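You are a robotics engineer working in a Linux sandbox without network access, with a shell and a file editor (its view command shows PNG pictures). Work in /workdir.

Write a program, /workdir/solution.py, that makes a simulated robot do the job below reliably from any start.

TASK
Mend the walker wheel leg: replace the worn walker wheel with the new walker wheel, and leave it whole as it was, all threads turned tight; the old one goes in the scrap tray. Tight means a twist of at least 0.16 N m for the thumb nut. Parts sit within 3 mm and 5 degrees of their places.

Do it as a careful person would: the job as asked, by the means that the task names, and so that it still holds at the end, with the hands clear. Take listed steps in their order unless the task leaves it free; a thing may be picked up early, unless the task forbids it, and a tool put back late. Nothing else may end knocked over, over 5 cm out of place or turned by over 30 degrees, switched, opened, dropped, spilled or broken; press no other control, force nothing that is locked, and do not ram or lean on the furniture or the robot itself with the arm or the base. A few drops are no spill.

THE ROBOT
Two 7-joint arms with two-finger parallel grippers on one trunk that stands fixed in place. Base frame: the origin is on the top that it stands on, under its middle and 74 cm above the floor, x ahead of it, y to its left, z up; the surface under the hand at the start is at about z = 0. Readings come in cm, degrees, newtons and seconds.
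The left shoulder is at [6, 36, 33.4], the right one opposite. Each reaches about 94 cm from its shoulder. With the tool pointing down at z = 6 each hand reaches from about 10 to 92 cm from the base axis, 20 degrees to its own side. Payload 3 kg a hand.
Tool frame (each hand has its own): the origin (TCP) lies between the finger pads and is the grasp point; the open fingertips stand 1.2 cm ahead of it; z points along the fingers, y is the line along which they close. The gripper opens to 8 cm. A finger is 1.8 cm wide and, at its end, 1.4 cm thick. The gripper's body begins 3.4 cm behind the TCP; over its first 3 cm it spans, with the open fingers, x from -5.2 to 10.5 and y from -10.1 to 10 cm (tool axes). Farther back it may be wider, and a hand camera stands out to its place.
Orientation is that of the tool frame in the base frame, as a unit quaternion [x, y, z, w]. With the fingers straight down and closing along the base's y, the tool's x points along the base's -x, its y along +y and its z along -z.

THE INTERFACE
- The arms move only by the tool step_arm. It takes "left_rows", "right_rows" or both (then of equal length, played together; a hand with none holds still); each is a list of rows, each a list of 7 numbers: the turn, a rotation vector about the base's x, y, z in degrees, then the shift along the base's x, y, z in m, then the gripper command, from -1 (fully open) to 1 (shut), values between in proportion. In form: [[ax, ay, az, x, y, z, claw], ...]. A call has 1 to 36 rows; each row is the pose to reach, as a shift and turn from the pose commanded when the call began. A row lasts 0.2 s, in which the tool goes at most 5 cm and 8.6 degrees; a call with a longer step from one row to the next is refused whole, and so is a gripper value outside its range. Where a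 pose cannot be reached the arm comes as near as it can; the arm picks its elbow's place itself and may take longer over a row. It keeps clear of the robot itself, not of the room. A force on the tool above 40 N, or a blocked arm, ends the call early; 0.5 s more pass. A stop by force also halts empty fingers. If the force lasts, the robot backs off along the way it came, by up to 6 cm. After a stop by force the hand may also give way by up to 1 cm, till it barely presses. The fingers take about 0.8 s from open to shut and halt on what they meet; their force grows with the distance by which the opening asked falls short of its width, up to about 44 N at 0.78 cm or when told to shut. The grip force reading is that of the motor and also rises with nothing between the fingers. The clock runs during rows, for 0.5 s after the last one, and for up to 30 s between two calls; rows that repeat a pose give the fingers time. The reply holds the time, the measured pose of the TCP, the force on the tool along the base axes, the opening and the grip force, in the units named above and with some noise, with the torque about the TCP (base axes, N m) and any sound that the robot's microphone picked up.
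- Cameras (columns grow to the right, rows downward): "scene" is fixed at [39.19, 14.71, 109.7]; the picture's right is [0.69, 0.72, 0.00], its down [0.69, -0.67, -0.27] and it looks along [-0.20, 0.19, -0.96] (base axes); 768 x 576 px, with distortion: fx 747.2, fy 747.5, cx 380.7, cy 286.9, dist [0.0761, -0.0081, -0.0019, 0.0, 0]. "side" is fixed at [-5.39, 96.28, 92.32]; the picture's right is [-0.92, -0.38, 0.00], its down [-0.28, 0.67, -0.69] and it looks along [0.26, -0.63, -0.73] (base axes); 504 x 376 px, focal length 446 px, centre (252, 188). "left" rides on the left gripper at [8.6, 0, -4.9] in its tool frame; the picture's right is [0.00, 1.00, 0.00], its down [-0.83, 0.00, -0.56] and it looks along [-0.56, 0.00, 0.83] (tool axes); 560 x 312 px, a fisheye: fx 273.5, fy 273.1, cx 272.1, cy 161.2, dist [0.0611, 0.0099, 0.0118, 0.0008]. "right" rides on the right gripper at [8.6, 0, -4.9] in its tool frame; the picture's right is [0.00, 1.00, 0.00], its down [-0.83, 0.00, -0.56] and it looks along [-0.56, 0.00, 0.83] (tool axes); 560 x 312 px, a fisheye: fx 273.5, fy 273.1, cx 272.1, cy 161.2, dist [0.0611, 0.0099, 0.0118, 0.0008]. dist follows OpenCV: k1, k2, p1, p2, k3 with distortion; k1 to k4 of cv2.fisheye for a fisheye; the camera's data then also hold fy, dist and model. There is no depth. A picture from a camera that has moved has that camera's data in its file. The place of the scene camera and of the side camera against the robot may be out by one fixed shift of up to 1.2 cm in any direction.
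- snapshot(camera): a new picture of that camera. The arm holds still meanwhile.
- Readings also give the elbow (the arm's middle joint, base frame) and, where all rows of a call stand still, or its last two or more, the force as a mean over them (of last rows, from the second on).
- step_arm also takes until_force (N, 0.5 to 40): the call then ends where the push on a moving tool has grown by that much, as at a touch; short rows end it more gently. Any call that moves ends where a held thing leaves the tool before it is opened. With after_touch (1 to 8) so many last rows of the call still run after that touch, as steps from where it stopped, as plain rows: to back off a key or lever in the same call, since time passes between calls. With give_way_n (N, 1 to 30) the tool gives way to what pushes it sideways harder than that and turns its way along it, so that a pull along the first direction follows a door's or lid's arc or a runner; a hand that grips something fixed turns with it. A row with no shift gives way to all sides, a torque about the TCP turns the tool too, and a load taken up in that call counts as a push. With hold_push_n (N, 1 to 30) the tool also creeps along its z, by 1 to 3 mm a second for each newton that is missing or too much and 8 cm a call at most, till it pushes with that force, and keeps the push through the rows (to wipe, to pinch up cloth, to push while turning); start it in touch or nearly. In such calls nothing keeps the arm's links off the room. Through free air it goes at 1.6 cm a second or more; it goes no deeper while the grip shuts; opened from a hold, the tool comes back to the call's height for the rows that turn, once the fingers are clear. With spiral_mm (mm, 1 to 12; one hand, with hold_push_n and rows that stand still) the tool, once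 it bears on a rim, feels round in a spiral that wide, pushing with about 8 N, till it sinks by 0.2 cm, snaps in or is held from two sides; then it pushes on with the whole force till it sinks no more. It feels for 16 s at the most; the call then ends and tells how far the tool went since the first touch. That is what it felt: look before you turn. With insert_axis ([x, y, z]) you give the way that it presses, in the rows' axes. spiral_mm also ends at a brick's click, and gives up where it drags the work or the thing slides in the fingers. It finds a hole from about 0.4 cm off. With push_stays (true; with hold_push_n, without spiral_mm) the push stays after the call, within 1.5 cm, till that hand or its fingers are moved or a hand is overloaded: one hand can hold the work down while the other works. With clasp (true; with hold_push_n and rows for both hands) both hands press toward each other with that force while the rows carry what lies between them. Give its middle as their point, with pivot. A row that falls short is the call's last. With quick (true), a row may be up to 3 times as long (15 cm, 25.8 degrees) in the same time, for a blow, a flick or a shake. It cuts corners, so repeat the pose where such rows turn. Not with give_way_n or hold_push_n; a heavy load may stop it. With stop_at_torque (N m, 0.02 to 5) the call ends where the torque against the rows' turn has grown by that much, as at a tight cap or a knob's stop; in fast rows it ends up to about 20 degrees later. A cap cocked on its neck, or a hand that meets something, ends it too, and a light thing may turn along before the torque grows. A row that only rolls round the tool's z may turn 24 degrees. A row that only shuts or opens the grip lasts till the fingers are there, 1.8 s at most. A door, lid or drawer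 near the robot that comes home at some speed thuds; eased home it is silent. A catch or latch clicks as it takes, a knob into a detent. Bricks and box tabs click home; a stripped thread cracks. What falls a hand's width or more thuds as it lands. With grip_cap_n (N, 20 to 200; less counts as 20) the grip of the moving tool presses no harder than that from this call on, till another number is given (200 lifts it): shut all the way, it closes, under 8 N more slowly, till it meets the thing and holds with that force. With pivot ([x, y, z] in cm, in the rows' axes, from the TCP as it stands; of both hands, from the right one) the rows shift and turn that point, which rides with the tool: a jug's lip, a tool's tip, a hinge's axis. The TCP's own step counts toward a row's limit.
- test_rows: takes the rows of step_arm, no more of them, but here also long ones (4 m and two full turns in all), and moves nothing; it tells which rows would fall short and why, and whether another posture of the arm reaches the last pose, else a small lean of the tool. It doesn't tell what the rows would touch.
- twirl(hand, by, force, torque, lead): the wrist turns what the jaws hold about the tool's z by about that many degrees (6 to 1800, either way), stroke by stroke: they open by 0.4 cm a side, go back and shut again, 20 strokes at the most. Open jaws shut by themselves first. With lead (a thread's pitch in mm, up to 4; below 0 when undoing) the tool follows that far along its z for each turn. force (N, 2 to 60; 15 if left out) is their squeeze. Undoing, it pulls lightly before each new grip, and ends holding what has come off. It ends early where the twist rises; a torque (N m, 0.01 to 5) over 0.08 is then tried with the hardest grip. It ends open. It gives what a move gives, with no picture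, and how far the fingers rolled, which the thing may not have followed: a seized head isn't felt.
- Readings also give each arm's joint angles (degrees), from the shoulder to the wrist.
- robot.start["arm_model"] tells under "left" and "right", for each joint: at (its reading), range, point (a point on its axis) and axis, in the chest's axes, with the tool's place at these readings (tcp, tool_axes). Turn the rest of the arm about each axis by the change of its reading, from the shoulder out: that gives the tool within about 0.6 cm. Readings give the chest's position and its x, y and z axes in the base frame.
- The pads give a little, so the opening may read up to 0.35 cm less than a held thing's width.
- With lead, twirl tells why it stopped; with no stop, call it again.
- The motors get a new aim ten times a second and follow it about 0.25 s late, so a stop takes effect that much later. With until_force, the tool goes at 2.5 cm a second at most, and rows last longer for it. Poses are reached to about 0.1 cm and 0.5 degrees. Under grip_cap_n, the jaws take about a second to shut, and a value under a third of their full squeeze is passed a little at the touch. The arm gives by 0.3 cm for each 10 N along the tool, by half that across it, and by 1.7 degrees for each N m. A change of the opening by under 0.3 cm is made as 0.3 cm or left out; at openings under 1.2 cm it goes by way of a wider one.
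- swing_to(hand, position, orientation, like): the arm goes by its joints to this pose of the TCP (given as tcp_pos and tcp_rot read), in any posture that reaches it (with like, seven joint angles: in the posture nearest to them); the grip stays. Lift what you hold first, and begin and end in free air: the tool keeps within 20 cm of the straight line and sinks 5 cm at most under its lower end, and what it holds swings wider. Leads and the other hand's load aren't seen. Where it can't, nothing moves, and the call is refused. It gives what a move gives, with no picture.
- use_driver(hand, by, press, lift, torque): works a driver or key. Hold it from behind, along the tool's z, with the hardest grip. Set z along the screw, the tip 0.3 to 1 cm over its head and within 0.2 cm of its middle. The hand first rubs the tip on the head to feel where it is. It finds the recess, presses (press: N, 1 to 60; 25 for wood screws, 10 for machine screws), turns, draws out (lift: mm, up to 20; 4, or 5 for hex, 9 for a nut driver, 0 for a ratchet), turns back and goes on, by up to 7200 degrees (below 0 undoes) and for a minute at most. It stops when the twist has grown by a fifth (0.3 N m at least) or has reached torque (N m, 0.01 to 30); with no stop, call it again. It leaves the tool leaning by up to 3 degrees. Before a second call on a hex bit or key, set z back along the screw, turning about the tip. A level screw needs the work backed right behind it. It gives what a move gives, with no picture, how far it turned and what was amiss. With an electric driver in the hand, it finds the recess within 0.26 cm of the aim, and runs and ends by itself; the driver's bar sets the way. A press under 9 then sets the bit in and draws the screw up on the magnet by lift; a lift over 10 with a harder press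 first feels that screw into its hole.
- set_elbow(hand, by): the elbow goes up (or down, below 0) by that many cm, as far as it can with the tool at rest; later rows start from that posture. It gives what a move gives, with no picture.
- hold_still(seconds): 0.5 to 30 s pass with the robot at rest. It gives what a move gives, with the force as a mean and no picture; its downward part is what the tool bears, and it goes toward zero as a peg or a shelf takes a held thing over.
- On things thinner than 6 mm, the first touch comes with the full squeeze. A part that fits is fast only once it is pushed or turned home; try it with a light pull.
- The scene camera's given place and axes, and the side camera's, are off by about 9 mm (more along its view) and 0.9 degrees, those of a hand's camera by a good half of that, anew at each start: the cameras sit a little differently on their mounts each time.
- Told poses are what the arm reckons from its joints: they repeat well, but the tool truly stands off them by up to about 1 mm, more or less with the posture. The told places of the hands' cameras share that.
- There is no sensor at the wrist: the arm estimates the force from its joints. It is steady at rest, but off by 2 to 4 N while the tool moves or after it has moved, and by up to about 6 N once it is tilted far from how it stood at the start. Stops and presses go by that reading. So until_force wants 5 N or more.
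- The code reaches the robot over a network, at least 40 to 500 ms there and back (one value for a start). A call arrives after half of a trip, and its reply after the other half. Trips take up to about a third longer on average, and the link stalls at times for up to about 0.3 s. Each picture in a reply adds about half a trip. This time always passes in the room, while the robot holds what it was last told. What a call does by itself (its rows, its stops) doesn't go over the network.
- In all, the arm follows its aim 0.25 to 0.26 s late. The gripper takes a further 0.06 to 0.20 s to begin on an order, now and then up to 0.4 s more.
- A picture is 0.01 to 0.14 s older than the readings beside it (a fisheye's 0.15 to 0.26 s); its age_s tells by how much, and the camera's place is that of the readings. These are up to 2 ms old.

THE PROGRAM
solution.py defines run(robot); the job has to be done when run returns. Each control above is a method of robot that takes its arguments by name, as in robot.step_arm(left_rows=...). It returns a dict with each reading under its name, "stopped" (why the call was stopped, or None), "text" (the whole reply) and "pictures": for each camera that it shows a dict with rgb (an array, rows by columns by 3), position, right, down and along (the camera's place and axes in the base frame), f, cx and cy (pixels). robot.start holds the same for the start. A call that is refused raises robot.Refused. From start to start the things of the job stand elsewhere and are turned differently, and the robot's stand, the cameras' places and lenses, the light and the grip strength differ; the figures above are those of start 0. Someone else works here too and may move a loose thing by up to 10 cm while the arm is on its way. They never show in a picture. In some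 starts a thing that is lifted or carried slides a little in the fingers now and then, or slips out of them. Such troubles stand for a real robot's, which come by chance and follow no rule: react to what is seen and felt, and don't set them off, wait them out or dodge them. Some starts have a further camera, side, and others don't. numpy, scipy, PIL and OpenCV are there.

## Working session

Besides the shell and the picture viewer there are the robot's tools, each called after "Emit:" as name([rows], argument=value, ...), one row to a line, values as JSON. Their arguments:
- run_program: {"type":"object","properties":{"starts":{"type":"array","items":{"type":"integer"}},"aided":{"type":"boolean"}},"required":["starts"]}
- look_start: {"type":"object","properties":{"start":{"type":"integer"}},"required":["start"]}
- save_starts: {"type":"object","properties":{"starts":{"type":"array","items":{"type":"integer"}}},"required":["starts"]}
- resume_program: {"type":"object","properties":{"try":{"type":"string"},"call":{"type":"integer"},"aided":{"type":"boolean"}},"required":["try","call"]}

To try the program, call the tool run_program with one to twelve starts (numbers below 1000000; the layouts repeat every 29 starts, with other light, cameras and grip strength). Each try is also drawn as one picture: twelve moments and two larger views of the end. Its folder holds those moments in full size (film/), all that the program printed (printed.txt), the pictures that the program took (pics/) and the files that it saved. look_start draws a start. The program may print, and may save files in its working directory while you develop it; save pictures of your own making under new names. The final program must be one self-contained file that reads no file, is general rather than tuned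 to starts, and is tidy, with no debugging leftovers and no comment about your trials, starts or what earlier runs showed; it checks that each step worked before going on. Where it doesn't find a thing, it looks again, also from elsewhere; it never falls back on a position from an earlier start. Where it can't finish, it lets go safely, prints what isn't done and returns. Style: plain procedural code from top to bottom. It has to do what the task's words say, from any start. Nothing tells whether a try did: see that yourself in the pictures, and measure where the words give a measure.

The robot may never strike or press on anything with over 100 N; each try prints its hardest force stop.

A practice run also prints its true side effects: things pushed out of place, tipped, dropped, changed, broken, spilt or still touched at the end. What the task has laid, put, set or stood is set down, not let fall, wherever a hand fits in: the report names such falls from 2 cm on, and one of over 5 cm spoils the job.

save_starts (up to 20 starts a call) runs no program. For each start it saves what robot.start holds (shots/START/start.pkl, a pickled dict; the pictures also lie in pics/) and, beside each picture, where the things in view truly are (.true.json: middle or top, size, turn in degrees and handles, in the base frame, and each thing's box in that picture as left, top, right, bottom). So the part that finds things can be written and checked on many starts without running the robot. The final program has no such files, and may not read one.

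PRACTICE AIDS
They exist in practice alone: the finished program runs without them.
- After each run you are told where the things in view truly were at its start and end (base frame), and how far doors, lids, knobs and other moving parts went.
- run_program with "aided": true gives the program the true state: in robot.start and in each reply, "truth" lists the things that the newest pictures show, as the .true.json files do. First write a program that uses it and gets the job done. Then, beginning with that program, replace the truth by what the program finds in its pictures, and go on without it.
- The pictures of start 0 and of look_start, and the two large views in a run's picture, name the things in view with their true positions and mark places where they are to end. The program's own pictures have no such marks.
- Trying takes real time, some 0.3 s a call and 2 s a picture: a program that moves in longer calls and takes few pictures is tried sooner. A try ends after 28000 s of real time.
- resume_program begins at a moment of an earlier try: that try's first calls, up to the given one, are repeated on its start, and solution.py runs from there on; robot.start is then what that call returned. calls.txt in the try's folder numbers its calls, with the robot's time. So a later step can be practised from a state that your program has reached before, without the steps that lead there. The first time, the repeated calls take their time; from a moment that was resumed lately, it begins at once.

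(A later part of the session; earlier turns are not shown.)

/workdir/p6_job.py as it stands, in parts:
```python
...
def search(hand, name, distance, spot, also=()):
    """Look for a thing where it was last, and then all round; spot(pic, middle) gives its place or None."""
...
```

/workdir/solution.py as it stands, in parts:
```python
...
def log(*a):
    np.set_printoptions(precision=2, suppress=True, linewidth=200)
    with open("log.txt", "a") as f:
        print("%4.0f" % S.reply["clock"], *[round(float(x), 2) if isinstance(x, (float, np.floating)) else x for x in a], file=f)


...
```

```bash
cd /workdir && cat p1_core.py p0_const.py pdev.py p2_eyes.py
```

```text
"""Replace the worn wheel of the walker leg with the new one.

Lengths are in cm, angles in degrees. A pose is [x, y, z, yaw, tilt]: the hand camera
faces along yaw, and tilt leans the hand's body that way.
"""
from contextlib import suppress
from itertools import groupby, islice, product
from types import SimpleNamespace

import cv2
import numpy as np
from scipy.ndimage import gaussian_filter1d, map_coordinates
from scipy.optimize import least_squares
from scipy.spatial.transform import Rotation

HANDS = ("right", "left")
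SIDE = {"right": -1, "left": 1}
DOWN = Rotation.from_quat([0, 1, 0, 0])
UP = np.array([0.0, 0, 1])
TIP = 1.2                    # the fingertips, ahead of the TCP

S = SimpleNamespace()


class Trouble(Exception):
    """A step that cannot be finished."""


class Slipped(Exception):
    """The held thing has left the fingers."""


# ---------------------------------------------------------------- arms

def turn(yaw, tilt=0.0):
    return Rotation.from_euler("ZY", [yaw, tilt], degrees=True) * DOWN


def heading(angle):
    return np.array([np.cos(np.radians(angle)), np.sin(np.radians(angle))])


def wrap(angle, middle=0.0):
    return (angle - middle + 180) % 360 - 180 + middle


def polar(hand, xy):
    """Distance and bearing of a place from the hand's shoulder."""
    d = np.asarray(xy[:2]) - S.arm[hand]["point"][0][:2]
    return np.hypot(*d), wrap(np.degrees(np.arctan2(d[1], d[0])), -45 * SIDE[hand])


def easy_yaw(hand, xy):
    """The yaw at which the last joint is in the middle of its range."""
    return polar(hand, xy)[1] - 45 * SIDE[hand]


def tool_of(hand, joints):
    """The tool's place and axes, the Jacobian and the joints' places at these angles (radians)."""
    arm = S.arm[hand]
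    axes, shift = np.eye(3), np.zeros(3)
    lines, points = [], []
    for axis, point, angle in zip(arm["axis"], arm["point"], joints - arm["at"]):
        lines.append(axes @ axis)
        points.append(axes @ point + shift)
        step = cv2.Rodrigues(lines[-1] * angle)[0]
        axes, shift = step @ axes, step @ (shift - points[-1]) + points[-1]
    tcp = axes @ arm["tcp"] + shift
    jacobian = np.vstack([np.cross(lines, tcp - np.array(points)).T, 30 * np.array(lines).T])
    return tcp, axes @ arm["tool_axes"].T, jacobian, points


def posture(hand, pose, wrist=35):
    """The joints' places for a pose with the elbow up, and how far they keep from their ends."""
    reach, bearing = polar(hand, pose)
    joints = np.radians([-SIDE[hand] * bearing, reach - 40, 0, 190 - 1.2 * reach, 0, wrist,
                         SIDE[hand] * (pose[3] - bearing)])
    goal, margin = turn(*pose[3:]).as_matrix(), -99.0
    free = [0, 1, 3, 4, 5, 6]
    for _ in range(25):
        tcp, axes, jacobian, points = tool_of(hand, joints)
        error = np.r_[pose[:3] - tcp, 30 * cv2.Rodrigues(goal @ axes.T)[0].ravel()]
        if np.linalg.norm(error) < 0.2:
            joints = np.degrees(joints)
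            low, high = S.arm[hand]["range"].T
            margin = min((joints - low).min(), (high - joints).min(), joints[3] - 35)
            break
        j = jacobian[:, free]
        step = np.linalg.solve(j.T @ j + np.eye(6), j.T @ error)
        joints[free] += step / max(1, 2 * abs(step).max())
    if margin < 0 and wrist > 0 and pose[4] > 0:
        return max((points, margin), posture(hand, pose, -30), key=lambda found: found[1])
    return points, margin


def reading(hand, name):
    return np.array(S.reply[f"{hand}_{name}"], float)


def tcp(hand):
    return reading(hand, "tcp_pos")


def adopt(hand):
    """Take the measured pose for the commanded one."""
    S.turned[hand] = Rotation.from_quat(reading(hand, "tcp_rot"))
    yaw, tilt, _ = (S.turned[hand] * DOWN.inv()).as_euler("ZYX", degrees=True)
    S.pose[hand] = np.r_[tcp(hand), wrap(yaw, easy_yaw(hand, tcp(hand))), tilt]


def rows_for(hand, poses, widths):
    rows, last = [], np.zeros(3)
    for pose, width in zip(poses, widths):
        twist = (turn(*pose[3:]) * S.turned[hand].inv()).as_rotvec(degrees=True)
        other_way = twist * (1 - 360 / max(np.linalg.norm(twist), 1e-9))
        last = min(twist, other_way, key=lambda vector: np.linalg.norm(vector - last))
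        rows.append([*map(float, last), *map(float, (pose[:3] - S.pose[hand][:3]) / 100), float(1 - width / 4)])
    return rows


def play(hand, poses, width=None, **options):
    """Run through the poses, one a row. Returns why the arm stopped early, or None."""
    if width is not None:
        S.width[hand] = width
    for first in range(0, len(poses), 36):
        part = poses[first:first + 36]
        S.reply = S.robot.step_arm(**{f"{hand}_rows": rows_for(hand, part, [S.width[hand]] * 36)}, **options)
        S.pose[hand], S.turned[hand] = np.array(part[-1], float), turn(*part[-1][3:])
        stopped = S.reply["stopped"] or ("out of reach" if "out of reach" in S.reply["text"] else None)
        if stopped or np.linalg.norm(tcp(hand) - S.pose[hand][:3]) > 0.5:
            adopt(hand)
        if stopped and "as much as was asked" not in stopped or "heard" in S.reply["text"]:
            log("STOP", stopped, [l for l in S.reply["text"].split("\n") if not l.startswith(("left_", "right_", "chest", "clock", "stopped"))], tcp(hand), reading(hand, "gripper_width"))
        if S.held and reading(hand, "gripper_width") < S.held_width - 0.6:
            log("SLIP", S.held, tcp(hand))
            S.place[S.held], S.held = tcp(hand) * [1, 1, 0], None
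            raise Slipped
        if stopped:
            return stopped
    return None


def line(start, end, pace=4.0):
    change = np.asarray(end, float) - start
    count = max(np.linalg.norm(change[:3]) / pace, np.hypot(*change[3:]) / 8, 1)
    return [start + change * t for t in np.linspace(0, 1, int(np.ceil(count)) + 1)[1:]]


def arc(hand, start, end):
    """Poses from start to end that swing round the shoulder instead of cutting past it."""
    (r0, a0), (r1, a1) = polar(hand, start), polar(hand, end)
    length = np.linalg.norm([r1 - r0, np.radians(a1 - a0) * max(r0, r1), end[2] - start[2]])
    count = max(length / 4.5, np.hypot(*(end - start)[3:]) / 8, 1)
    poses = []
    for t in np.linspace(0, 1, int(np.ceil(count)) + 1)[1:]:
        poses.append(start + (end - start) * t)
        poses[-1][:2] = S.arm[hand]["point"][0][:2] + (r0 + (r1 - r0) * t) * heading(a0 + (a1 - a0) * t)
    return poses


def begin(robot):
    vars(S).clear()
    S.robot, S.reply = robot, robot.start
    S.arm, S.pose, S.turned, S.width, S.resting = {}, {}, {}, {}, {}
    S.mount = {hand: np.zeros(6) for hand in HANDS}
    S.hand, S.held, S.place, S.calibrated, S.ready = "right", None, {}, set(), set()
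    S.axle, S.nut, S.doubts, S.chance = np.zeros(2), PARTS["thumb nut"].seat, 0, np.random.default_rng(0)
    chest = np.array(robot.start["chest position"])
    for hand in HANDS:
        arm = {key: np.array(value, float) for key, value in robot.start["arm_model"][hand].items()}
        arm["axis"] /= np.linalg.norm(arm["axis"], axis=1)[:, None]
        S.arm[hand] = dict(arm, at=np.radians(arm["at"]), point=arm["point"] + chest, tcp=arm["tcp"] + chest)
        S.width[hand] = 8.0
        adopt(hand)

# The wheel: radii, and heights over its underside.
TYRE, RIM_OUT, RIM_IN, RIM_TOP, HUB_TOP = 6.25, 5.16, 4.6, 2.25, 3.4
HUB_GRIP, WHEEL_TILTS = 3.75, (34, 42)   # the hand leans so that the axle passes its palm
# The jig: heights over the table, and the clamps' distances from the axle.
WHEEL_SEAT, AXLE_TOP, CLAMP_TOP, CLAMPS = 6.4, 14.2, 6.5, (10.1, 24.2)
TRAY_HALF, TRAY_TOP, TRAY_FLOOR = 8.5, 3.5, 0.4
LEAFLET = (21, 9.65, -5.5, 26.5)     # half length, half depth, its ridge's offset and height
# The small parts from the top of the axle down. foot and face are the heights of the edges of the
# round side, seat that of the underside on the axle, tips that of the fingertips in a grip.
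# holes lists the circles on the upper (1) and the lower (-1) end as (radius, height, end), and
# grooves the heights of those round the side.
PARTS = {
    "axle cap": SimpleNamespace(colour="blue", radius=0.88, foot=0, face=1.45, seat=13.2, tips=0.2, sided=True,
                                holes=[(0.42, 0, -1)], grooves=[0.95]),
    "thumb nut": SimpleNamespace(colour="brass", radius=1.5, foot=0.35, face=1.38, seat=11.5, tips=0.15, sided=True,
                                 holes=[(0.45, 1.38, 1), (0.45, 0, -1), (0.72, 0, -1)], grooves=[]),
    "washer": SimpleNamespace(colour="steel", radius=1.35, foot=0, face=0.25, seat=11.2, tips=-0.1, sided=False,
                              holes=[(0.45, 0.25, 1), (0.45, 0, -1)], grooves=[]),
    "spacer": SimpleNamespace(colour="black", radius=0.96, foot=0, face=1.4, seat=9.8, tips=0.3, sided=False,
                              holes=[(0.52, 1.4, 1), (0.52, 0, -1)], grooves=[]),
}
TABLE_TILTS = (-32, -16, 0, 16, 32, 47)   # as far as the hand can lean with its fingertips on the table
PITCH, THREAD_TOP = 0.125, 12.28     # the nut leaves its thread with its underside at THREAD_TOP
STROKE, TORQUE = 270, 0.28
WHEELS = WORN, NEW = "worn wheel", "new wheel"
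# The hand as balls (x, y, z, radius) in the tool's axes: body, camera and wrist.
HAND_BALLS = ([(x, y, z, r) for y in (-7.6, -4, 0, 4, 7.6) for x, z, r in ((0, -5.9, 2.5), (0, -9, 2.8))]
              + [(x, y, z, r) for y in (-1.5, 1.5) for x, z, r in ((-3.3, -5.5, 2.1), (-3.3, -8, 2.1), (8.3, -5.6, 2.2))]
              + [(x, y, -4.7, 1.1) for x in (-1, 1) for y in (-9, 9)] + [(5, 0, -9, 2.5)]
              + [(0, 0, -15, 5.5), (0, 0, -21, 6), (0, 0, -26, 5.5)])
LEAST_GAP, LEAST_MARGIN = 0.4, -6
CAMERA, SIGHT = np.array([8.6, 0, -4.9]), np.array([-0.56, 0, 0.83])
SURVEY = ([42, -6, 40, 0, 12], [26, -4, 38, 0, 34], [28, 20, 38, 30, 17], [36, -20, 38, 0, 17])


def log(*a):
    np.set_printoptions(precision=2, suppress=True, linewidth=200)
    with open("log.txt", "a") as f:
        print("%4.0f" % S.reply["clock"], *[round(float(x), 2) if isinstance(x, (float, np.floating)) else x for x in a], file=f)


def keep(name, pics, guess):
    import pickle
    S.kept = getattr(S, "kept", []) + [(name, getattr(S, "true", None), pics, S.mount["right"], guess)]
    pickle.dump(S.kept, open("drops.pkl", "wb"))

# ---------------------------------------------------------------- cameras

def look(hand):
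    pic = S.robot.snapshot(camera=hand)["pictures"][hand]
    return dict(pic, hand=hand, position=np.array(pic["position"], float))


def camera(pic, error=None):
    """The true place and axes of a hand camera; error is its shift and turn on the mount."""
    error = S.mount[pic["hand"]] if error is None else error
    axes = np.array([pic["right"], pic["down"], pic["along"]])
    return pic["position"] + error[:3] @ axes, cv2.Rodrigues(np.radians(error[3:]))[0].T @ axes


def fisheye(pic, angle):
    return angle * np.polyval([*pic["dist"][::-1], 1], angle ** 2)


def project(pic, points, error=None):
    eye, axes = camera(pic, error)
    p = (np.asarray(points) - eye) @ axes.T
    off = np.hypot(p[..., 0], p[..., 1]) + 1e-9
    scale = fisheye(pic, np.arctan2(off, p[..., 2])) / off
    return np.stack([pic["cx"] + pic["f"] * scale * p[..., 0],
                     pic["cy"] + pic["fy"] * scale * p[..., 1]], -1)


def inside(pic, pixels, border=2):
    height, width = pic["rgb"].shape[:2]
    return ((pixels > border) & (pixels < [width - 1 - border, height - 1 - border])).all(-1)


def plan_view(pic, middle, half, z, step, image=None):
    """The picture as a map of the level z: its colours, what is in view, and each cell's place."""
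    ticks = np.arange(-round(half / step), round(half / step) + 1) * step
    grid = np.stack(np.meshgrid(middle[0] + ticks, middle[1] + ticks), -1)
    pixels = project(pic, np.dstack([grid, np.full(grid.shape[:2], z)])).astype(np.float32)
    image = pic["rgb"].astype(np.float32) if image is None else image.astype(np.float32)
    view = cv2.remap(image, pixels, None, cv2.INTER_LINEAR, borderMode=cv2.BORDER_REPLICATE)
    return view, inside(pic, pixels), grid


def circle(centre, radius, count=90):
    angles = np.linspace(0, 2 * np.pi, count, endpoint=False)
    return np.asarray(centre) + radius * np.stack([np.cos(angles), np.sin(angles), 0 * angles], -1)


def posed(points, v):
    """The points of a round thing whose axis goes through v[:3] and leans by v[3:5]."""
    return v[:3] + points @ cv2.Rodrigues(np.radians([*v[3:5], 0]))[0].T


def ahead(points):
    """The points, moved a little round the upright axis."""
    return points + 0.001 * np.cross([0, 0, 1], points)


def outward(pixels, pixels_ahead):
    along = pixels_ahead - pixels
    return along[..., ::-1] * [-1, 1] / np.linalg.norm(along, axis=-1, keepdims=True)


def brightness(rgb):
    return rgb @ np.array([0.3, 0.55, 0.15], np.float32)


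def find_edges(pic, image, points, v, reach, sign=0):
    """The strongest step in image near each point of a round thing posed by v, as (points, pixels, normals)."""
    pixels = project(pic, posed(points, v))
    normals = outward(pixels, project(pic, posed(ahead(points), v)))
    ticks = np.arange(-reach - 2, reach + 2.01, 0.25)
    at = pixels[:, None] + normals[:, None] * ticks[:, None]
    layers = np.atleast_3d(image).transpose(2, 0, 1)
    slopes = np.array([4 * gaussian_filter1d(map_coordinates(layer, [at[..., 1], at[..., 0]], order=1,
                                                             mode="nearest"), 3, order=1) for layer in layers])
    slope = sign * slopes[0] if sign else np.linalg.norm(slopes, axis=0)
    peak = 8 + slope[:, 8:-8].argmax(1)
    a, b, c = (slope[np.arange(len(peak)), peak + k] for k in (-1, 0, 1))
    offset = ticks[peak] + 0.125 * np.clip((a - c) / (a - 2 * b + c - 1e-9), -1, 1)
    good = (b > 2.5) & (b >= a) & (b >= c) & inside(pic, pixels)
    return points[good], (pixels + normals * offset[:, None])[good], normals[good]


def misses(pic, edges, v, error=None):
    points, pixels, normals = edges
    return ((project(pic, posed(points, v), error) - pixels) * normals).sum(1)


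def fit_round(pic, edges_of, guess, slack, reaches):
    """Fit place and lean of a round thing, each within about its slack; also gives how many edge points agree."""
    start = v = np.r_[guess, 0, 0][:5]
    for reach in reaches:
        edges = edges_of(v, reach)
        if len(edges[0]) < 10:
            return v, 0
        fit = least_squares(lambda d: np.r_[misses(pic, edges, start + slack * d), 0.3 * d],
                            (v - start) / np.maximum(slack, 1e-9), loss="cauchy", f_scale=reach / 3)
        v = start + slack * fit.x
    return v, np.sum(abs(misses(pic, edges, v)) < 0.8)


# ---------------------------------------------------------------- seeing the wheels

def ring_kernels(rings, step):
    """Kernels that sum the outward slope round each (radius, weight)."""
    size = int(max(r for r, _ in rings) / step) + 3
    x, y = np.meshgrid(*[np.arange(-size, size + 1) * step] * 2)
    off = np.hypot(x, y) + 1e-9
    bands = [np.exp(-0.5 * ((off - r) / (0.6 * step)) ** 2) for r, _ in rings]
    total = sum(band * weight / band.sum() for band, (_, weight) in zip(bands, rings))
    return (total * x / off).astype(np.float32), (total * y / off).astype(np.float32)


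def spot_rim(pic, middle, half, levels, step, avoid=None):
    """The best match for a wheel's light rim round middle: its score and its centre."""
    kx, ky = ring_kernels([(RIM_OUT, -0.55), (RIM_IN, 0.45)], step)
    best = (0.0, None)
    for z in levels:
        view, seen, grid = plan_view(pic, middle, half + RIM_OUT, z, step)
        light = cv2.GaussianBlur(np.log(brightness(view) + 15), (0, 0), 0.6)
        gy, gx = np.gradient(light)
        weight = seen / np.sqrt(gx ** 2 + gy ** 2 + 0.03 ** 2)
        score = cv2.filter2D(gx * weight, -1, kx) + cv2.filter2D(gy * weight, -1, ky)
        score[np.abs(grid - middle[:2]).max(-1) > half] = 0
        if avoid is not None:
            score[np.linalg.norm(grid - avoid[:2], axis=-1) < TYRE] = 0
        at = np.unravel_index(score.argmax(), score.shape)
        if score[at] > best[0]:
            best = (float(score[at]), np.r_[grid[at], z])
    return best


def rim_edges(pic, v, reach):
    light = brightness(pic["rgb"].astype(np.float32))
    found = [find_edges(pic, light, circle([0, 0, 0], radius, 120), v, reach, sign)
             for radius, sign in ((RIM_OUT, -1), (RIM_IN, 1))]
    return [np.concatenate(column) for column in zip(*found)]


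def fit_wheel(pic, guess, slack):
    """The centre and lean of a wheel's rim, or None."""
    v, agree = fit_round(pic, lambda v, reach: rim_edges(pic, v, reach), guess, np.array(slack), (6, 4, 3, 2))
    return v if agree > 70 else None


def fit_mount(hand, pics, guess):
    """Fit the camera's error on its mount and the wheel's centre to several views of one wheel."""
    S.mount[hand] = np.zeros(6)
    sightings = [spot_rim(pic, guess, 4, guess[2] + np.arange(-2.4, 2.5, 0.4), 0.15) for pic in pics]
    usable = [(pic, at) for pic, (score, at) in zip(pics, sightings) if score > 0.4]
    if len(usable) < 3:
        return None

    def rough(v):
        misses = [at + camera(pic, np.r_[v[:3], 0, 0, 0])[0] - pic["position"] - [*v[3:], guess[2]]
                  for pic, at in usable]
        return np.r_[np.ravel(misses), 0.05 * v[:3]]

    v = least_squares(rough, np.r_[0, 0, 0, guess[:2]], loss="soft_l1", f_scale=0.3).x
    v = np.r_[v[:3], 0, 0, 0, v[3:]]
    for reach in (5, 4, 3, 2):
        S.mount[hand] = v[:6]
        found = [(pic, rim_edges(pic, np.r_[v[6:], guess[2], 0, 0], reach)) for pic, _ in usable]

        def fine(v):
            return np.concatenate([misses(pic, edges, np.r_[v[6:], guess[2], 0, 0], v[:6]) for pic, edges in found])

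        v = least_squares(lambda v: np.r_[fine(v), np.repeat(v[3:6] * 0.6, 9)], v, loss="cauchy", f_scale=reach / 3).x
    S.mount[hand] = v[:6]
    log('mount', hand, v, np.median(abs(fine(v))), np.array([s for s, _ in sightings]))
    return np.r_[v[6:], guess[2]] if np.median(abs(fine(v))) < 0.6 else None
```

```bash
cd /workdir && cat p3_shapes.py p4_parts.py p5_plan.py
```

```text
# ---------------------------------------------------------------- seeing by colour

def tints(pic):
    """How much more red, blue and light each pixel has than the wood of the table."""
    red, green, blue = np.log(pic["rgb"].astype(np.float32) + 8).transpose(2, 0, 1)
    red, blue = red - green, blue - green
    wood = (red > 0.08) & (blue < -0.15) & (red + blue < 0.1)
    return [layer - np.median(layer[wood] if wood.any() else layer) for layer in (red, blue, green)]


def ramp(value, low, high):
    return np.clip((value - low) / (high - low), 0, 1)


def colour(pic, name):
    """How well each pixel fits the named colour, from 0 to 1."""
    red, blue, light = tints(pic)
    if name == "red":
        return ramp(red + blue, 0.1, 0.3) * ramp(red, -0.12, -0.02)
    if name == "blue":
        return ramp(blue - red, 0.7, 0.95)
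    if name == "white":
        return ramp(blue - red, 0.3, 0.5) * ramp(light, -0.3, 0)
    if name == "black":
        return ramp(light, -0.3, -0.8) * ramp(blue - red, 0.95, 0.7) * ramp(blue - red, -0.1, 0.15)
    if name == "steel":
        return ramp(blue - red, 0, 0.3)
    if name == "brass":
        return np.maximum(ramp(blue, 0, -0.25), ramp(light, 0.3, 0.5))
    return ramp(np.hypot(red, blue), 0.3, 0.18) * ramp(light, -1.3, -0.9)


def lattice(*ticks):
    return np.stack(np.meshgrid(*ticks, indexing="ij"), -1).reshape(-1, len(ticks))


def placed(points, places):
    """The points of a thing that stands at each of the places (x, y, yaw)."""
    x, y, yaw = np.moveaxis(np.asarray(places, float), -1, 0)[..., None]
    cos, sin = heading(yaw)
    px, py, pz = np.asarray(points, float).T
    return np.stack([x + cos * px - sin * py, y + sin * px + cos * py, pz + 0 * x], -1)


def sample(pic, image, pixels):
    """The image at these pixels, and zero outside of it."""
    seen = inside(pic, pixels)
    u, v = np.moveaxis(np.rint(pixels).astype(int) * seen[..., None], -1, 0)
    return image[v, u] * seen


def match(pics, name, solids, places, steps):
    """How well, and at which place, convex solids best cover the named colour."""
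    images = [((colour(pic, name) - 0.4) * pic.get("open", 1))[::2, ::2].astype(np.float32) for pic in pics]
    solids = [np.unique((solid[:, None] + solid).reshape(-1, 3) / 2, axis=0) for solid in solids]

    def cover(place):
        gain = area = 0
        for pic, image in zip(pics, images):
            mask = np.zeros(image.shape, np.uint8)
            for solid in solids:
                outline = cv2.convexHull(np.int32(project(pic, placed(solid, place)) * 8))
                cv2.fillConvexPoly(mask, outline, 1, shift=4)
            count = cv2.countNonZero(mask)
            gain, area = gain + cv2.mean(image, mask)[0] * count, area + count
        return gain, gain / (0.6 * area + 20)

    for shrink in (0.6, 0.6, 0.3, 0.3, 0.15, 0.08, 0.04, 0):
        gains, fits = np.array([cover(place) for place in places]).T
        best = places[gains.argmax()]
        places = np.unique(best + lattice(*[[-1, 0, 1]] * 3) * steps * shrink, axis=0)
    return fits[gains.argmax()], best


def spot_tray(pics, middle, half):
    box = lattice([-TRAY_HALF, TRAY_HALF], [-TRAY_HALF, TRAY_HALF], [0, TRAY_TOP])
    ticks = np.arange(-half, half + 1, 4)
    return match(pics, "red", [box], lattice(middle[0] + ticks, middle[1] + ticks, [0, 30, 60]), [4, 4, 25])


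def spot_jig(pics, axle):
    """The axle's place and the way that the leg points from it, by the two blue clamps."""
    clamps = [lattice([x - 1.2, x + 1.2], [-3, 3], [2, CLAMP_TOP]) for x in CLAMPS]
    return match(pics, "blue", clamps, lattice([axle[0]], [axle[1]], np.arange(0, 360, 4)), [0, 0, 4])


def spot_leaflet(pics, jig):
    """The leaflet that stands beside the jig."""
    half_length, half_depth, ridge, top = LEAFLET
    ends = [-half_length, half_length]
    tent = np.vstack([lattice(ends, [-half_depth, half_depth], [0]), lattice(ends, [ridge], [top])])
    near = lattice(np.arange(0, 33, 3), np.arange(-32, -14, 2), np.arange(-15, 16, 5))
    return match(pics, "white", [tent], np.c_[placed(near, jig)[:, :2], jig[2] + near[:, 2]], [3, 3, 5])

# ---------------------------------------------------------------- seeing the small parts

def unit(vectors):
    return vectors / (np.linalg.norm(vectors, axis=-1, keepdims=True) + 1e-9)


def waist(part):
    """The height of the middle of a part's round side."""
    return (part.foot + part.face) / 2


def outline(part, count):
    """Points on a part's edges, its underside at the origin, and which show from +x above and from +x below."""
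    rings = [(part.radius, part.face, 1), (part.radius, part.foot, -1), *part.holes]
    circles = [circle([0, 0, z], radius, count if radius == part.radius else count // 2) for radius, z, _ in rings]
    points, ends = np.vstack(circles), np.repeat([end for *_, end in rings], [len(ring) for ring in circles])
    in_front = (points[:, 0] > 0.4 * part.radius) & (np.arange(len(points)) < 2 * count)
    return points, (ends > 0) | in_front, (ends < 0) | in_front


def on_side(part, places):
    """The points of a part's round side at these (angle, height)."""
    return np.reshape([[*part.radius * heading(angle), z] for angle, z in places], (-1, 3))


def contrast(pic):
    """The picture on a scale that shows steps alike in light and in shade."""
    return 70 * np.log(pic["rgb"].astype(np.float32) + 20)


def rater(pic, part, blur):
    """A function that tells how well the part fits the picture at given middles and axes: on average, and in sum."""
    gy, gx = np.gradient(cv2.GaussianBlur(contrast(pic), (0, 0), blur), axis=(0, 1))
    slope = gx + 1j * gy
    grain = (slope ** 2).sum(2) / ((abs(slope) ** 2).sum(2) + 9 / blur)
    tone = cv2.blur(colour(pic, part.colour), (3, 3)) * pic.get("open", 1)
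    rings, above, below = outline(part, 24)
    heights = np.linspace(part.foot, part.face, 6)[1:-1]
    lines = on_side(part, [*product((-90, 90), heights), *product((-50, -17, 17, 50), heights[::2])])
    grooves = on_side(part, product(range(-60, 61, 15), part.grooves))
    models = [np.vstack([rings, grooves, lines]), np.vstack([ahead(rings), ahead(grooves), lines + 0.001 * UP]),
              circle([0, 0, waist(part)], 0.72 * part.radius, 8)]

    def rate(middles, axes):
        sight = unit(camera(pic)[0] - middles)
        end_on = (sight * axes).sum(1, keepdims=True)
        front = unit(sight - end_on * axes)
        frames = np.stack([front, np.cross(axes, front), axes], 1)
        pixels, onward, body = (project(pic, middles[:, None] + (model - [0, 0, waist(part)]) @ frames) for model in models)
        weights = np.c_[np.where(end_on > 0, above, below), np.repeat(1 - end_on ** 2, len(grooves) + len(lines), 1)]
        agree = (sample(pic, grain, pixels) * (outward(pixels, onward) @ [1, -1j]) ** 2).real
        agree *= ramp(sample(pic, tone, body).mean(1, keepdims=True), -0.2, 0.5)
        return np.array([np.average(agree, 1, weights), ((agree - 0.3) * weights).sum(1)])

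    return rate, tone


def spot_part(pic, part, place, half, lying=False):
    """The best match for a part that stands, or perhaps lies, on the level of place: its score and its middle."""
    rate, tone = rater(pic, part, 1.0)
    step = np.linalg.norm(camera(pic)[0] - place) / pic["f"] * 2
    ticks = np.arange(-half, half + step, step)
    middles = lattice(place[0] + ticks, place[1] + ticks, [place[2] + waist(part)])
    size = int(2 * part.radius / step) | 1
    middles = middles[sample(pic, cv2.blur(tone, (size, size)), project(pic, middles)) > 0.15]
    best = (0.0, place)
    for axis in [UP, *circle([0, 0, 0], 1, 16)[:8 if lying else 0]] if len(middles) else []:
        scores = np.concatenate([rate(some, np.tile(axis, (len(some), 1)))[0]
                                 for some in np.array_split(middles, len(middles) // 4000 + 1)])
        best = max(best, (scores.max(), middles[scores.argmax()]), key=lambda found: found[0])
    return best


def fit_part(pic, part, guess, slack, reaches=(4, 3, 2)):
    """The place of an upright part's underside and its lean, and the share of its outline that agrees."""
    points, shown, _ = outline(part, 60)
    x, y = camera(pic)[0][:2] - guess[:2]
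    points, image = placed(points[shown], [0, 0, np.degrees(np.arctan2(y, x))]), contrast(pic)
    v, agree = fit_round(pic, lambda v, reach: find_edges(pic, image, points, v, reach), guess, np.array(slack), reaches)
    return v, agree / len(points)


def fit_pose(pics, part, guess):
    """How well, with which middle and with which axis, a part fits the pictures; the first shows it at guess.

    One swarm of trial poses starts from each of many directions of the axis.
    """
    chance = np.random.default_rng(0)
    ray = camera(pics[0])[0] - guess
    starts = unit(np.array([axis for axis in product((-1, 0, 1), repeat=3) if any(axis)]))
    swarms, shape = np.arange(len(starts))[:, None], (len(starts), 500)
    middles = guess + chance.uniform(-0.8, 2.5, (*shape, 1)) * ray / ray[2] + chance.normal(0, 0.2, (*shape, 3))
    axes = unit(starts[:, None] + chance.normal(0, 0.2, middles.shape))
    for blur, spread in ((3, 0.15), (2, 0.1), (1.5, 0.08), (1.2, 0.06), (1, 0.04), (1, 0.03), (1, 0.02), (1, 0.01)):
        rates = [rater(pic, part, blur)[0](middles.reshape(-1, 3), axes.reshape(-1, 3)) for pic in pics]
        scores, gains = np.mean(rates, 0).reshape(2, len(starts), -1)
        at = np.unravel_index(gains.argmax(), gains.shape)
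        best = scores[at], middles[at], axes[at]
        kept = swarms, np.repeat(np.argsort(-gains, 1)[:, :6], 20, 1)
        middles = middles[kept] + chance.normal(0, spread, middles[kept].shape)
        axes = unit(axes[kept] + chance.normal(0, 1.2 * spread, middles.shape))
    return best

# ---------------------------------------------------------------- keeping clear

def block(place, x, y, z, radius=0.0):
    """An upright box, widened by radius, that spans x, y and z in the axes of place (x, y, yaw)."""
    yaw = place[2] if len(place) > 2 else 0
    return np.r_[place[:2], heading(yaw), x, y, z, radius]


def post(place, radius, top, bottom=-9):
    return block(place[:2], (0, 0), (0, 0), (bottom, top), radius)


def gaps(balls, skip=()):
    """How far each ball (x, y, z, radius) is from the nearest known thing."""
    things = [b for name, blocks in S.blocks.items() if name not in skip for b in blocks]
    x, y, cos, sin, x0, x1, y0, y1, z0, z1, radius = np.array(things).T
    dx, dy, z = balls[:, :1] - x, balls[:, 1:2] - y, balls[:, 2:3]
    u, v = cos * dx + sin * dy, cos * dy - sin * dx
    flat = np.hypot(u - np.clip(u, x0, x1), v - np.clip(v, y0, y1)) - radius
    up = np.maximum(z - z1, z0 - z)
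    return np.where((flat > 0) & (up > 0), np.hypot(flat, up), np.maximum(flat, up)).min(1) - balls[:, 3]


def note_robot():
    S.blocks = {"robot": [post([0, 0], 5, 5), block([0, 0], (-12, 3), (0, 0), (-9, 11), 2.5), post([-6, 0], 2, 200)]}
    for hand in HANDS:
        shoulder = S.arm[hand]["point"][0]
        S.blocks["robot"] += [block(shoulder[:2], (-8, 0), (0, 0), (-9, 14), 7.3), post(shoulder, 7, 21),
                              post(shoulder, 10, 27, 21), post(shoulder, 13, 48, 27)]


def note_jig(jig):
    S.blocks["jig"] = [block(jig, (-5.5, 28.5), (-4.7, 4.7), (-9, 1.6)), block(jig, (0, 30), (-1.5, 1.5), (-9, 5.5)),
                       block(jig, (4, 28), (9.3, 15.7), (-9, 1)), block(jig, (7, 25), (12, 13), (-9, 1.8)),
                       *[block(jig, (x - 1.5, x + 1.5), (-3.5, 3.5), (-9, CLAMP_TOP + 0.5)) for x in CLAMPS]]
    S.blocks["axle"] = [post(jig, 1.5, 13), post(jig, 0.9, 15)]
    S.blocks["bench"] = [block(jig, (-200, 200), (-200, -35), (-9, 200)),     # the wall behind it
                         block(jig, (-200, -42), (-200, 200), (-9, 9)),       # the other work on it
                         block(jig, (-200, -56), (-200, -12), (-9, 28))]


def note_leaflet(place):
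    """The leaflet, and the space behind it, which no camera has seen."""
    half_length, half_depth, ridge, top = LEAFLET
    ends = (-half_length - 0.5, half_length + 0.5)
    S.blocks["leaflet"] = [block(place, ends, (-half_depth, half_depth + (ridge - half_depth) * part),
                                 (-9, top * (part + 0.1))) for part in np.arange(0, 0.95, 0.1)]
    S.blocks["leaflet"].append(block(place, (-half_length, 80), (-60, -2), (42, 200)))


def hand_balls(pose, width):
    fingers = [(0, side * (width / 2 + y), z, r) for side in (-1, 1) for y, z, r in ((0.7, 0.3, 0.9), (1.2, -1.8, 1.3))]
    balls = np.array(fingers + HAND_BALLS)
    balls[:, :3] = pose[:3] + turn(*pose[3:]).apply(balls[:, :3])
    if S.held in WHEELS:
        tyre = circle(pose[:3] - [0, 0, HUB_GRIP - 1.5], TYRE - 1.5, 12)
        balls = np.vstack([balls, np.c_[tyre, np.full(12, 1.5)]])
    return balls


def hand_gap(poses, skip, width):
    return gaps(np.vstack([hand_balls(pose, width) for pose in poses]), skip).min()


def room(hand, poses, skip=(), width=5.0):
    """The least gap between the arm and the things, and the least margin of its joints, over the poses."""
    gap, margin = hand_gap(poses, skip, width), np.inf
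    for pose in poses:
        points, spare = posture(hand, pose)
        forearm = np.c_[points[4] + np.outer([0, 0.3, 0.6], points[3] - points[4]), [7.5, 8, 7]]
        gap, margin = min(gap, gaps(forearm, [*skip, "robot"]).min()), min(margin, spare)
        if margin < LEAST_MARGIN:
            break
    return gap, margin


def yaws(hand, xy, step=10):
    return easy_yaw(hand, xy) + np.arange(-150, 151, step)


def merit(hand, poses, skip=(), width=5.0):
    """How roomy and easy the poses are for the arm; zero if it cannot take them."""
    between = [pose for a, b in zip(poses, poses[1:]) for pose in line(a, b, 1.5)]
    if hand_gap(poses, skip, width) < LEAST_GAP or between and hand_gap(between, skip, width) < LEAST_GAP:
        return 0
    gap, margin = room(hand, poses, skip, width)
    if gap < LEAST_GAP or margin < LEAST_MARGIN:
        return 0
    return 2 + min(gap, 4) + min(margin, 25) / 10


def ranked(hand, options, skip=(), width=5.0, least=0):
    """Those options (lists of poses) that the arm can take, the best first."""
    options = [np.array(poses, float) for poses in options]
    merits = np.array([merit(hand, poses, skip, width) for poses in options])
    efforts = np.array([np.linalg.norm(poses[0] - S.pose[hand]) / (150 if S.held else 300) for poses in options])
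    return [options[i] for i in np.argsort(efforts - merits) if merits[i] > least]


def ways(hand, start, goal):
    """Paths between two poses, the short ones first: up, round the shoulder, perhaps by a place to turn at, and down."""
    lowest = max(start[2], goal[2])
    shoulder, bearing = S.arm[hand]["point"][0][:2], (polar(hand, start)[1] + polar(hand, goal)[1]) / 2
    places = [shoulder + reach * heading(bearing + side) for reach in (34, 44, 54) for side in (-36, -18, 0, 18, 36)]
    places += [pose[:2] + [ahead, 0] for pose in (start, goal) for ahead in (0, 10)]
    found = []
    for z in lowest + np.array([up for up in (0, 3.5, 7, 11, 16, 22, 30) if up == 0 or lowest + up < 42]):
        first, last = np.r_[start[:2], z, start[3:]], np.r_[goal[:2], z, goal[3:]]
        found.append([first, last])
        for xy in places:
            middle = [np.r_[xy, first[2:]], np.r_[xy, last[2:]]]
            found += [[first, *middle, last], [*middle, last] if start[2] < goal[2] else [first, *middle]]
    found = [np.array([start, *way, goal]) for way in found]
    for stops in sorted(found, key=lambda stops: np.linalg.norm(np.diff(stops[:, :3], axis=0), axis=1).sum() + len(stops)):
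        yield [pose for a, b in zip(stops, stops[1:]) if abs(b - a).max() > 0.01 for pose in arc(hand, a, b)] + [goal]


def routes(hand, goal, width):
    """Paths to the goal: those that keep well clear as they are found, then the clearest of the others."""
    gap, margin = room(hand, [S.pose[hand], goal], (), width)
    need, spare, narrow = min(2.5, gap - 0.3), min(2, margin - 2), []
    for path in ways(hand, S.pose[hand], goal):
        gap = hand_gap(path, (), width)
        if gap > need:
            gap, margin = room(hand, path, (), width)
            if gap > need and margin > spare:
                yield path
                continue
        narrow.append((gap, path))
    for _, path in sorted(narrow, key=lambda entry: -entry[0])[:30]:
        gap, margin = room(hand, path, (), width)
        if gap > min(LEAST_GAP, need) and margin > LEAST_MARGIN:
            yield path


def objection(hand, path, after=()):
    """Why the robot could not take the path and the poses after it, or None."""
    picks = np.unique(np.linspace(0, len(path) - 1, 36 - len(after)).round().astype(int))
    rows = rows_for(hand, [*(path[i] for i in picks), *after], [S.width[hand]] * 36)
    try:
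        text = S.robot.test_rows(**{f"{hand}_rows": rows})["text"]
    except S.robot.Refused as refusal:
        text = f"the rows fall short: {refusal}"
    if "fall short" in text:
        log("TEST", len(rows), text[text.find("(row"):][:60], "NCP" if "no clear posture" in text else "AP", path[-1])
    return text if "fall short" in text else None


def travel(hand, options, width=None):
    """Go to the first pose of the first option that can be reached, and return that option."""
    options = options[:30]
    paths = [routes(hand, poses[0], max(S.width[hand], width or 3)) for poses in options]
    for tries in (2, 10):
        for i, poses in enumerate(options):
            for path in islice(paths[i], tries):
                reason = objection(hand, path, poses[1:])
                if not reason:
                    if play(hand, path, width):
                        raise Trouble(f"the {hand} arm was stopped on its way")
                    return poses
                if "no clear posture" in reason:
                    paths[i] = []
                    break
    raise Trouble(f"the {hand} arm finds no clear way")


def withdraw(hand):
    """Draw the hand in, high above the table; a wrist that has flipped over is swung back on the way."""
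    shoulder = S.arm[hand]["point"][0][:2]
    bearing = -SIDE[hand] * np.clip(-SIDE[hand] * polar(hand, S.pose[hand])[1], -20, 45)
    near = np.r_[shoulder + 38 * heading(bearing), max(S.pose[hand][2], 38), bearing, 0]
    if is_twisted(hand):
        play(hand, line(S.pose[hand], np.r_[S.pose[hand][:2], max(S.pose[hand][2], 28), S.pose[hand][3:]]))
        S.reply = S.robot.swing_to(hand=hand, position=near[:3].tolist(), orientation=turn(bearing).as_quat().tolist(),
                                   like=[-SIDE[hand] * float(bearing), -30, 0, 138, 0, 70, 0])
        adopt(hand)
        log("swing", reading(hand, "joint angles"), S.reply["stopped"])
    elif S.pose[hand][2] < 30:
        travel(hand, [[near]])
    play(hand, arc(hand, S.pose[hand], near))


def is_twisted(hand):
    upper_arm, forearm = abs(reading(hand, "joint angles")[[2, 4]])
    return upper_arm > 70 or forearm > 100


def use(hand):
    """Rest the other hand out of the way, and bring this one out."""
    other = HANDS[hand == "right"]
    if other not in S.resting:
        withdraw(other)
        S.resting[other], away = S.pose[other], 35 if other == "left" else -50
        play(other, arc(other, S.pose[other], np.r_[S.arm[other]["point"][0][:2] + 38 * heading(away), 42, away, 0]))
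    S.hand = hand
    if hand in S.resting:
        play(hand, arc(hand, S.pose[hand], S.resting.pop(hand)))
    if is_twisted(hand):
        withdraw(hand)
```

```bash
cd /workdir && sed -n 410,420p p6_job.py && cat > release.py <<'EOF'
"""Build solution.py without the development log."""
import ast, re, glob
parts = ["p1_core.py", "p0_const.py", "p2_eyes.py", "p3_shapes.py", "p4_parts.py", "p5_plan.py", "p6_job.py"]
lines = "".join(open(p).read() for p in parts).split("\n")
def is_dev(node):
    return isinstance(node, ast.Expr) and isinstance(node.value, ast.Call) and getattr(node.value.func, "id", "") in ("log", "keep")
tree = ast.parse("\n".join(lines))
drop = set()
for node in ast.walk(tree):
    if is_dev(node) or isinstance(node, ast.If) and not node.orelse and all(is_dev(n) for n in node.body):
        drop |= set(range(node.lineno - 1, node.end_lineno))
text = "\n".join(l for i, l in enumerate(lines) if i not in drop)
assert not re.search(r"(?<![.\w])(log|keep)\(", text)
open("solution.py", "w").write(text)
compile(text, "solution.py", "exec")
print(len(text.split("\n")), "lines")
EOF
python3 release.py && python3 -m pyflakes solution.py; ./build.sh; cp solution.py /tmp/dev.py; python3 release.py; diff /tmp/dev.py solution.py | grep '^[<>]' | cut -c1-110
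```

```text
    expected = tcp(hand) + [*grasp.ahead * heading(yaw), -grasp.seen_below]
    v, agree = fit_part(look(hand), part, expected, [0.2, 0.2, 0, 0, 0], (8, 5, 3, 2))
    log("held", placed([v[:3] - expected], [0, 0, -S.pose[hand][3]])[0] * 10, agree)
    return placed([v[:3] - expected], [0, 0, -yaw])[0, :2] if agree > 0.2 else np.full(2, np.inf)


def over_axle(hand, z, offset=0):
    return np.r_[S.axle - offset, z, easy_yaw(hand, S.axle), 0]


def by_axle(name):
1571 lines
1617 solution.py
1571 lines
<         if stopped and "as much as was asked" not in stopped or "heard" in S.reply["text"]:
<             log("STOP", stopped, [l for l in S.reply["text"].split("\n") if not l.startswith(("left_", "righ
<             log("SLIP", S.held, tcp(hand))
< 
< def log(*a):
<     np.set_printoptions(precision=2, suppress=True, linewidth=200)
<     with open("log.txt", "a") as f:
<         print("%4.0f" % S.reply["clock"], *[round(float(x), 2) if isinstance(x, (float, np.floating)) else x
< 
< 
< def keep(name, pics, guess):
<     import pickle
<     S.kept = getattr(S, "kept", []) + [(name, getattr(S, "true", None), pics, S.mount["right"], guess)]
<     pickle.dump(S.kept, open("drops.pkl", "wb"))
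< 
<     log('mount', hand, v, np.median(abs(fine(v))), np.array([s for s, _ in sightings]))
<     if "fall short" in text:
<         log("TEST", len(rows), text[text.find("(row"):][:60], "NCP" if "no clear posture" in text else "AP",
<         log("swing", reading(hand, "joint angles"), S.reply["stopped"])
<     log("grip", name, width, tcp(hand))
<         log("search", name, middle, place)
<     log("tray", fit, place)
<     log("wheel", name, score, at)
<         log("survey", score, axle, jig_fit, jig, leaflet_fit, leaflet)
<                 log("parked", name, tcp(hand), S.pose[hand][3:], least, next_tilt)
<             log("park: early touch", tcp(hand))
<             log("part", name, score, guess)
<             log("pose", name, score, *pose, len(pics)); keep(name, pics, guess)
<     log("fetch", name, low, taken[1][2] - low[2], tcp(hand))
<     log("part", name, score, at)
<     log("fit", name, v, agree, shift, low)
<         log("ref", name, tcp(hand)[2], seen[:3] - v[:3], agree, np.array(list(vars(grasp).values())))
<     log("held", placed([v[:3] - expected], [0, 0, -S.pose[hand][3]])[0] * 10, agree)
<     log("pull", tcp(hand)[2] - before)
<         log("twirl", S.reply["text"].split("\n")[-3:], S.reply["stopped"], S.reply.get("fingers rolled"))
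<     log("helix", (tcp(hand) - start[:3]) * 10, reading(hand, "contact_force"))
<     log("down", name, height)
<     log("cap", v, agree)
<     log("fit", name, v, hand, high, low)
<     log("held wheel", score, None if v is None else v - [*guess, 0, 0])
<     log("laid", tcp(hand) + offset, place)
<     log("in tray", at, fit, tray)
<         log("caught", tcp(hand) - start)
<         log("spiral", tcp(hand) - start, S.reply["text"][-200:])
<     log("seat", tcp(hand) + offset)
<     log("mounted", v)
<             log("TROUBLE", trouble)
python3.13: No module named pyflakes
```

```bash
cd /workdir && grep -h SLIP runs/03[0-5]_*/log.txt runs/02*/log.txt 2>/dev/null | head -60; ls runs | tail -20; cat lg.sh; cat probe_chaos.py
```

```text
 350 SLIP spacer [15.95 14.03  7.15]
 478 SLIP spacer [28.32 -1.67 14.28]
 439 SLIP washer [27.53  3.41 13.11]
 474 SLIP washer [14.25  6.91  7.6 ]
 410 SLIP thumb nut [11.76  9.82  7.2 ]
 208 SLIP washer [ 34.87 -18.06  16.62]
 192 SLIP washer [14.8  14.31  8.28]
 435 SLIP thumb nut [23.92 -1.95  7.56]
 589 SLIP thumb nut [22.14 10.24 18.66]
 697 SLIP axle cap [22.69  1.79 16.16]
 367 SLIP washer [33.81 -9.97  6.96]
 267 SLIP thumb nut [21.9  -8.02  4.01]
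 224 SLIP washer [36.01 -5.93 14.65]
 162 SLIP thumb nut [ 45.08 -14.28  10.83]
 516 SLIP thumb nut [12.   10.9   7.17]
 178 SLIP thumb nut [19.14 11.07 10.11]
 554 SLIP washer [48.97 19.12 10.58]
 572 SLIP thumb nut [17.01 -5.05  7.14]
035_start128
035_start134
035_start135
035_start136
035_start137
035_start138
035_start141
035_start142
035_start143
035_start144
035_start147
035_start150
036_start128
036_start134
036_start135
036_start136
036_start137
036_start138
036_start141
036_start144
#!/bin/bash
# lg.sh run start [from-time] : condensed log
awk -v t=${3:-0} -v u=${4:-99999} '$1>=t && $1<=u' runs/$1_start$2/log.txt | grep -v "grip thumb nut [23]\|pull 0.0" | sed -e 's/hand would fall short: row //; s/right joints allow[^]]*\]//; s/left joints allow[^]]*\]//; s/(the readings are from after the stop)//; s/the commanded pose [a-z ,'"'"']*//; s/np.float64//g; s/  */ /g; s/the arm would meet //; s/short by //; s/degrees/d/; s/another posture of the arm reaches the last pose/AP/; s/no clear posture reaches the last pose from here/NCP/; s/; it does with the tool turned.*about the base axes//' | cut -c1-${W:-170}


_play = play
CH = {}
def play(hand, poses, width=None, **options):
    if not CH:
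        rng = np.random.default_rng(int(abs(S.robot.start["left_tcp_pos"][0]) * 1000))
        CH.update({WORN: rng.uniform(8, 34), NEW: rng.uniform(4, 36)})
    name = S.held
    if name in WHEELS and CH[name] > 0 and "hold_push_n" not in options:
        way = np.cumsum(np.linalg.norm(np.diff(np.array([S.pose[hand], *poses])[:, :3], axis=0), axis=1))
        if way[-1] > CH[name]:
            k = int(np.argmax(way > CH[name])) + 1
            CH[name] = 0
            if _play(hand, poses[:k], width, **options):
                return "stopped"
            rest = list(poses[k:k + 3]) + [poses[min(k + 2, len(poses) - 1)]] * 3
            S.reply = S.robot.step_arm(**{f"{hand}_rows": rows_for(hand, rest, [3.6] * len(rest))})
            adopt(hand)
            r = S.robot.snapshot(camera="scene"); t = r.get("truth"); t = t.get("things") if isinstance(t, dict) else t
            log("CHAOS", name, np.array(poses[k - 1]), [(x["centre"], x["tilt"]) for x in t if x["name"] == name.replace(" ", " walker ")])
            S.held_width = 9
            return _play(hand, [S.pose[hand]] * 3, 0)
        CH[name] -= way[-1]
    return _play(hand, poses, width, **options)
```

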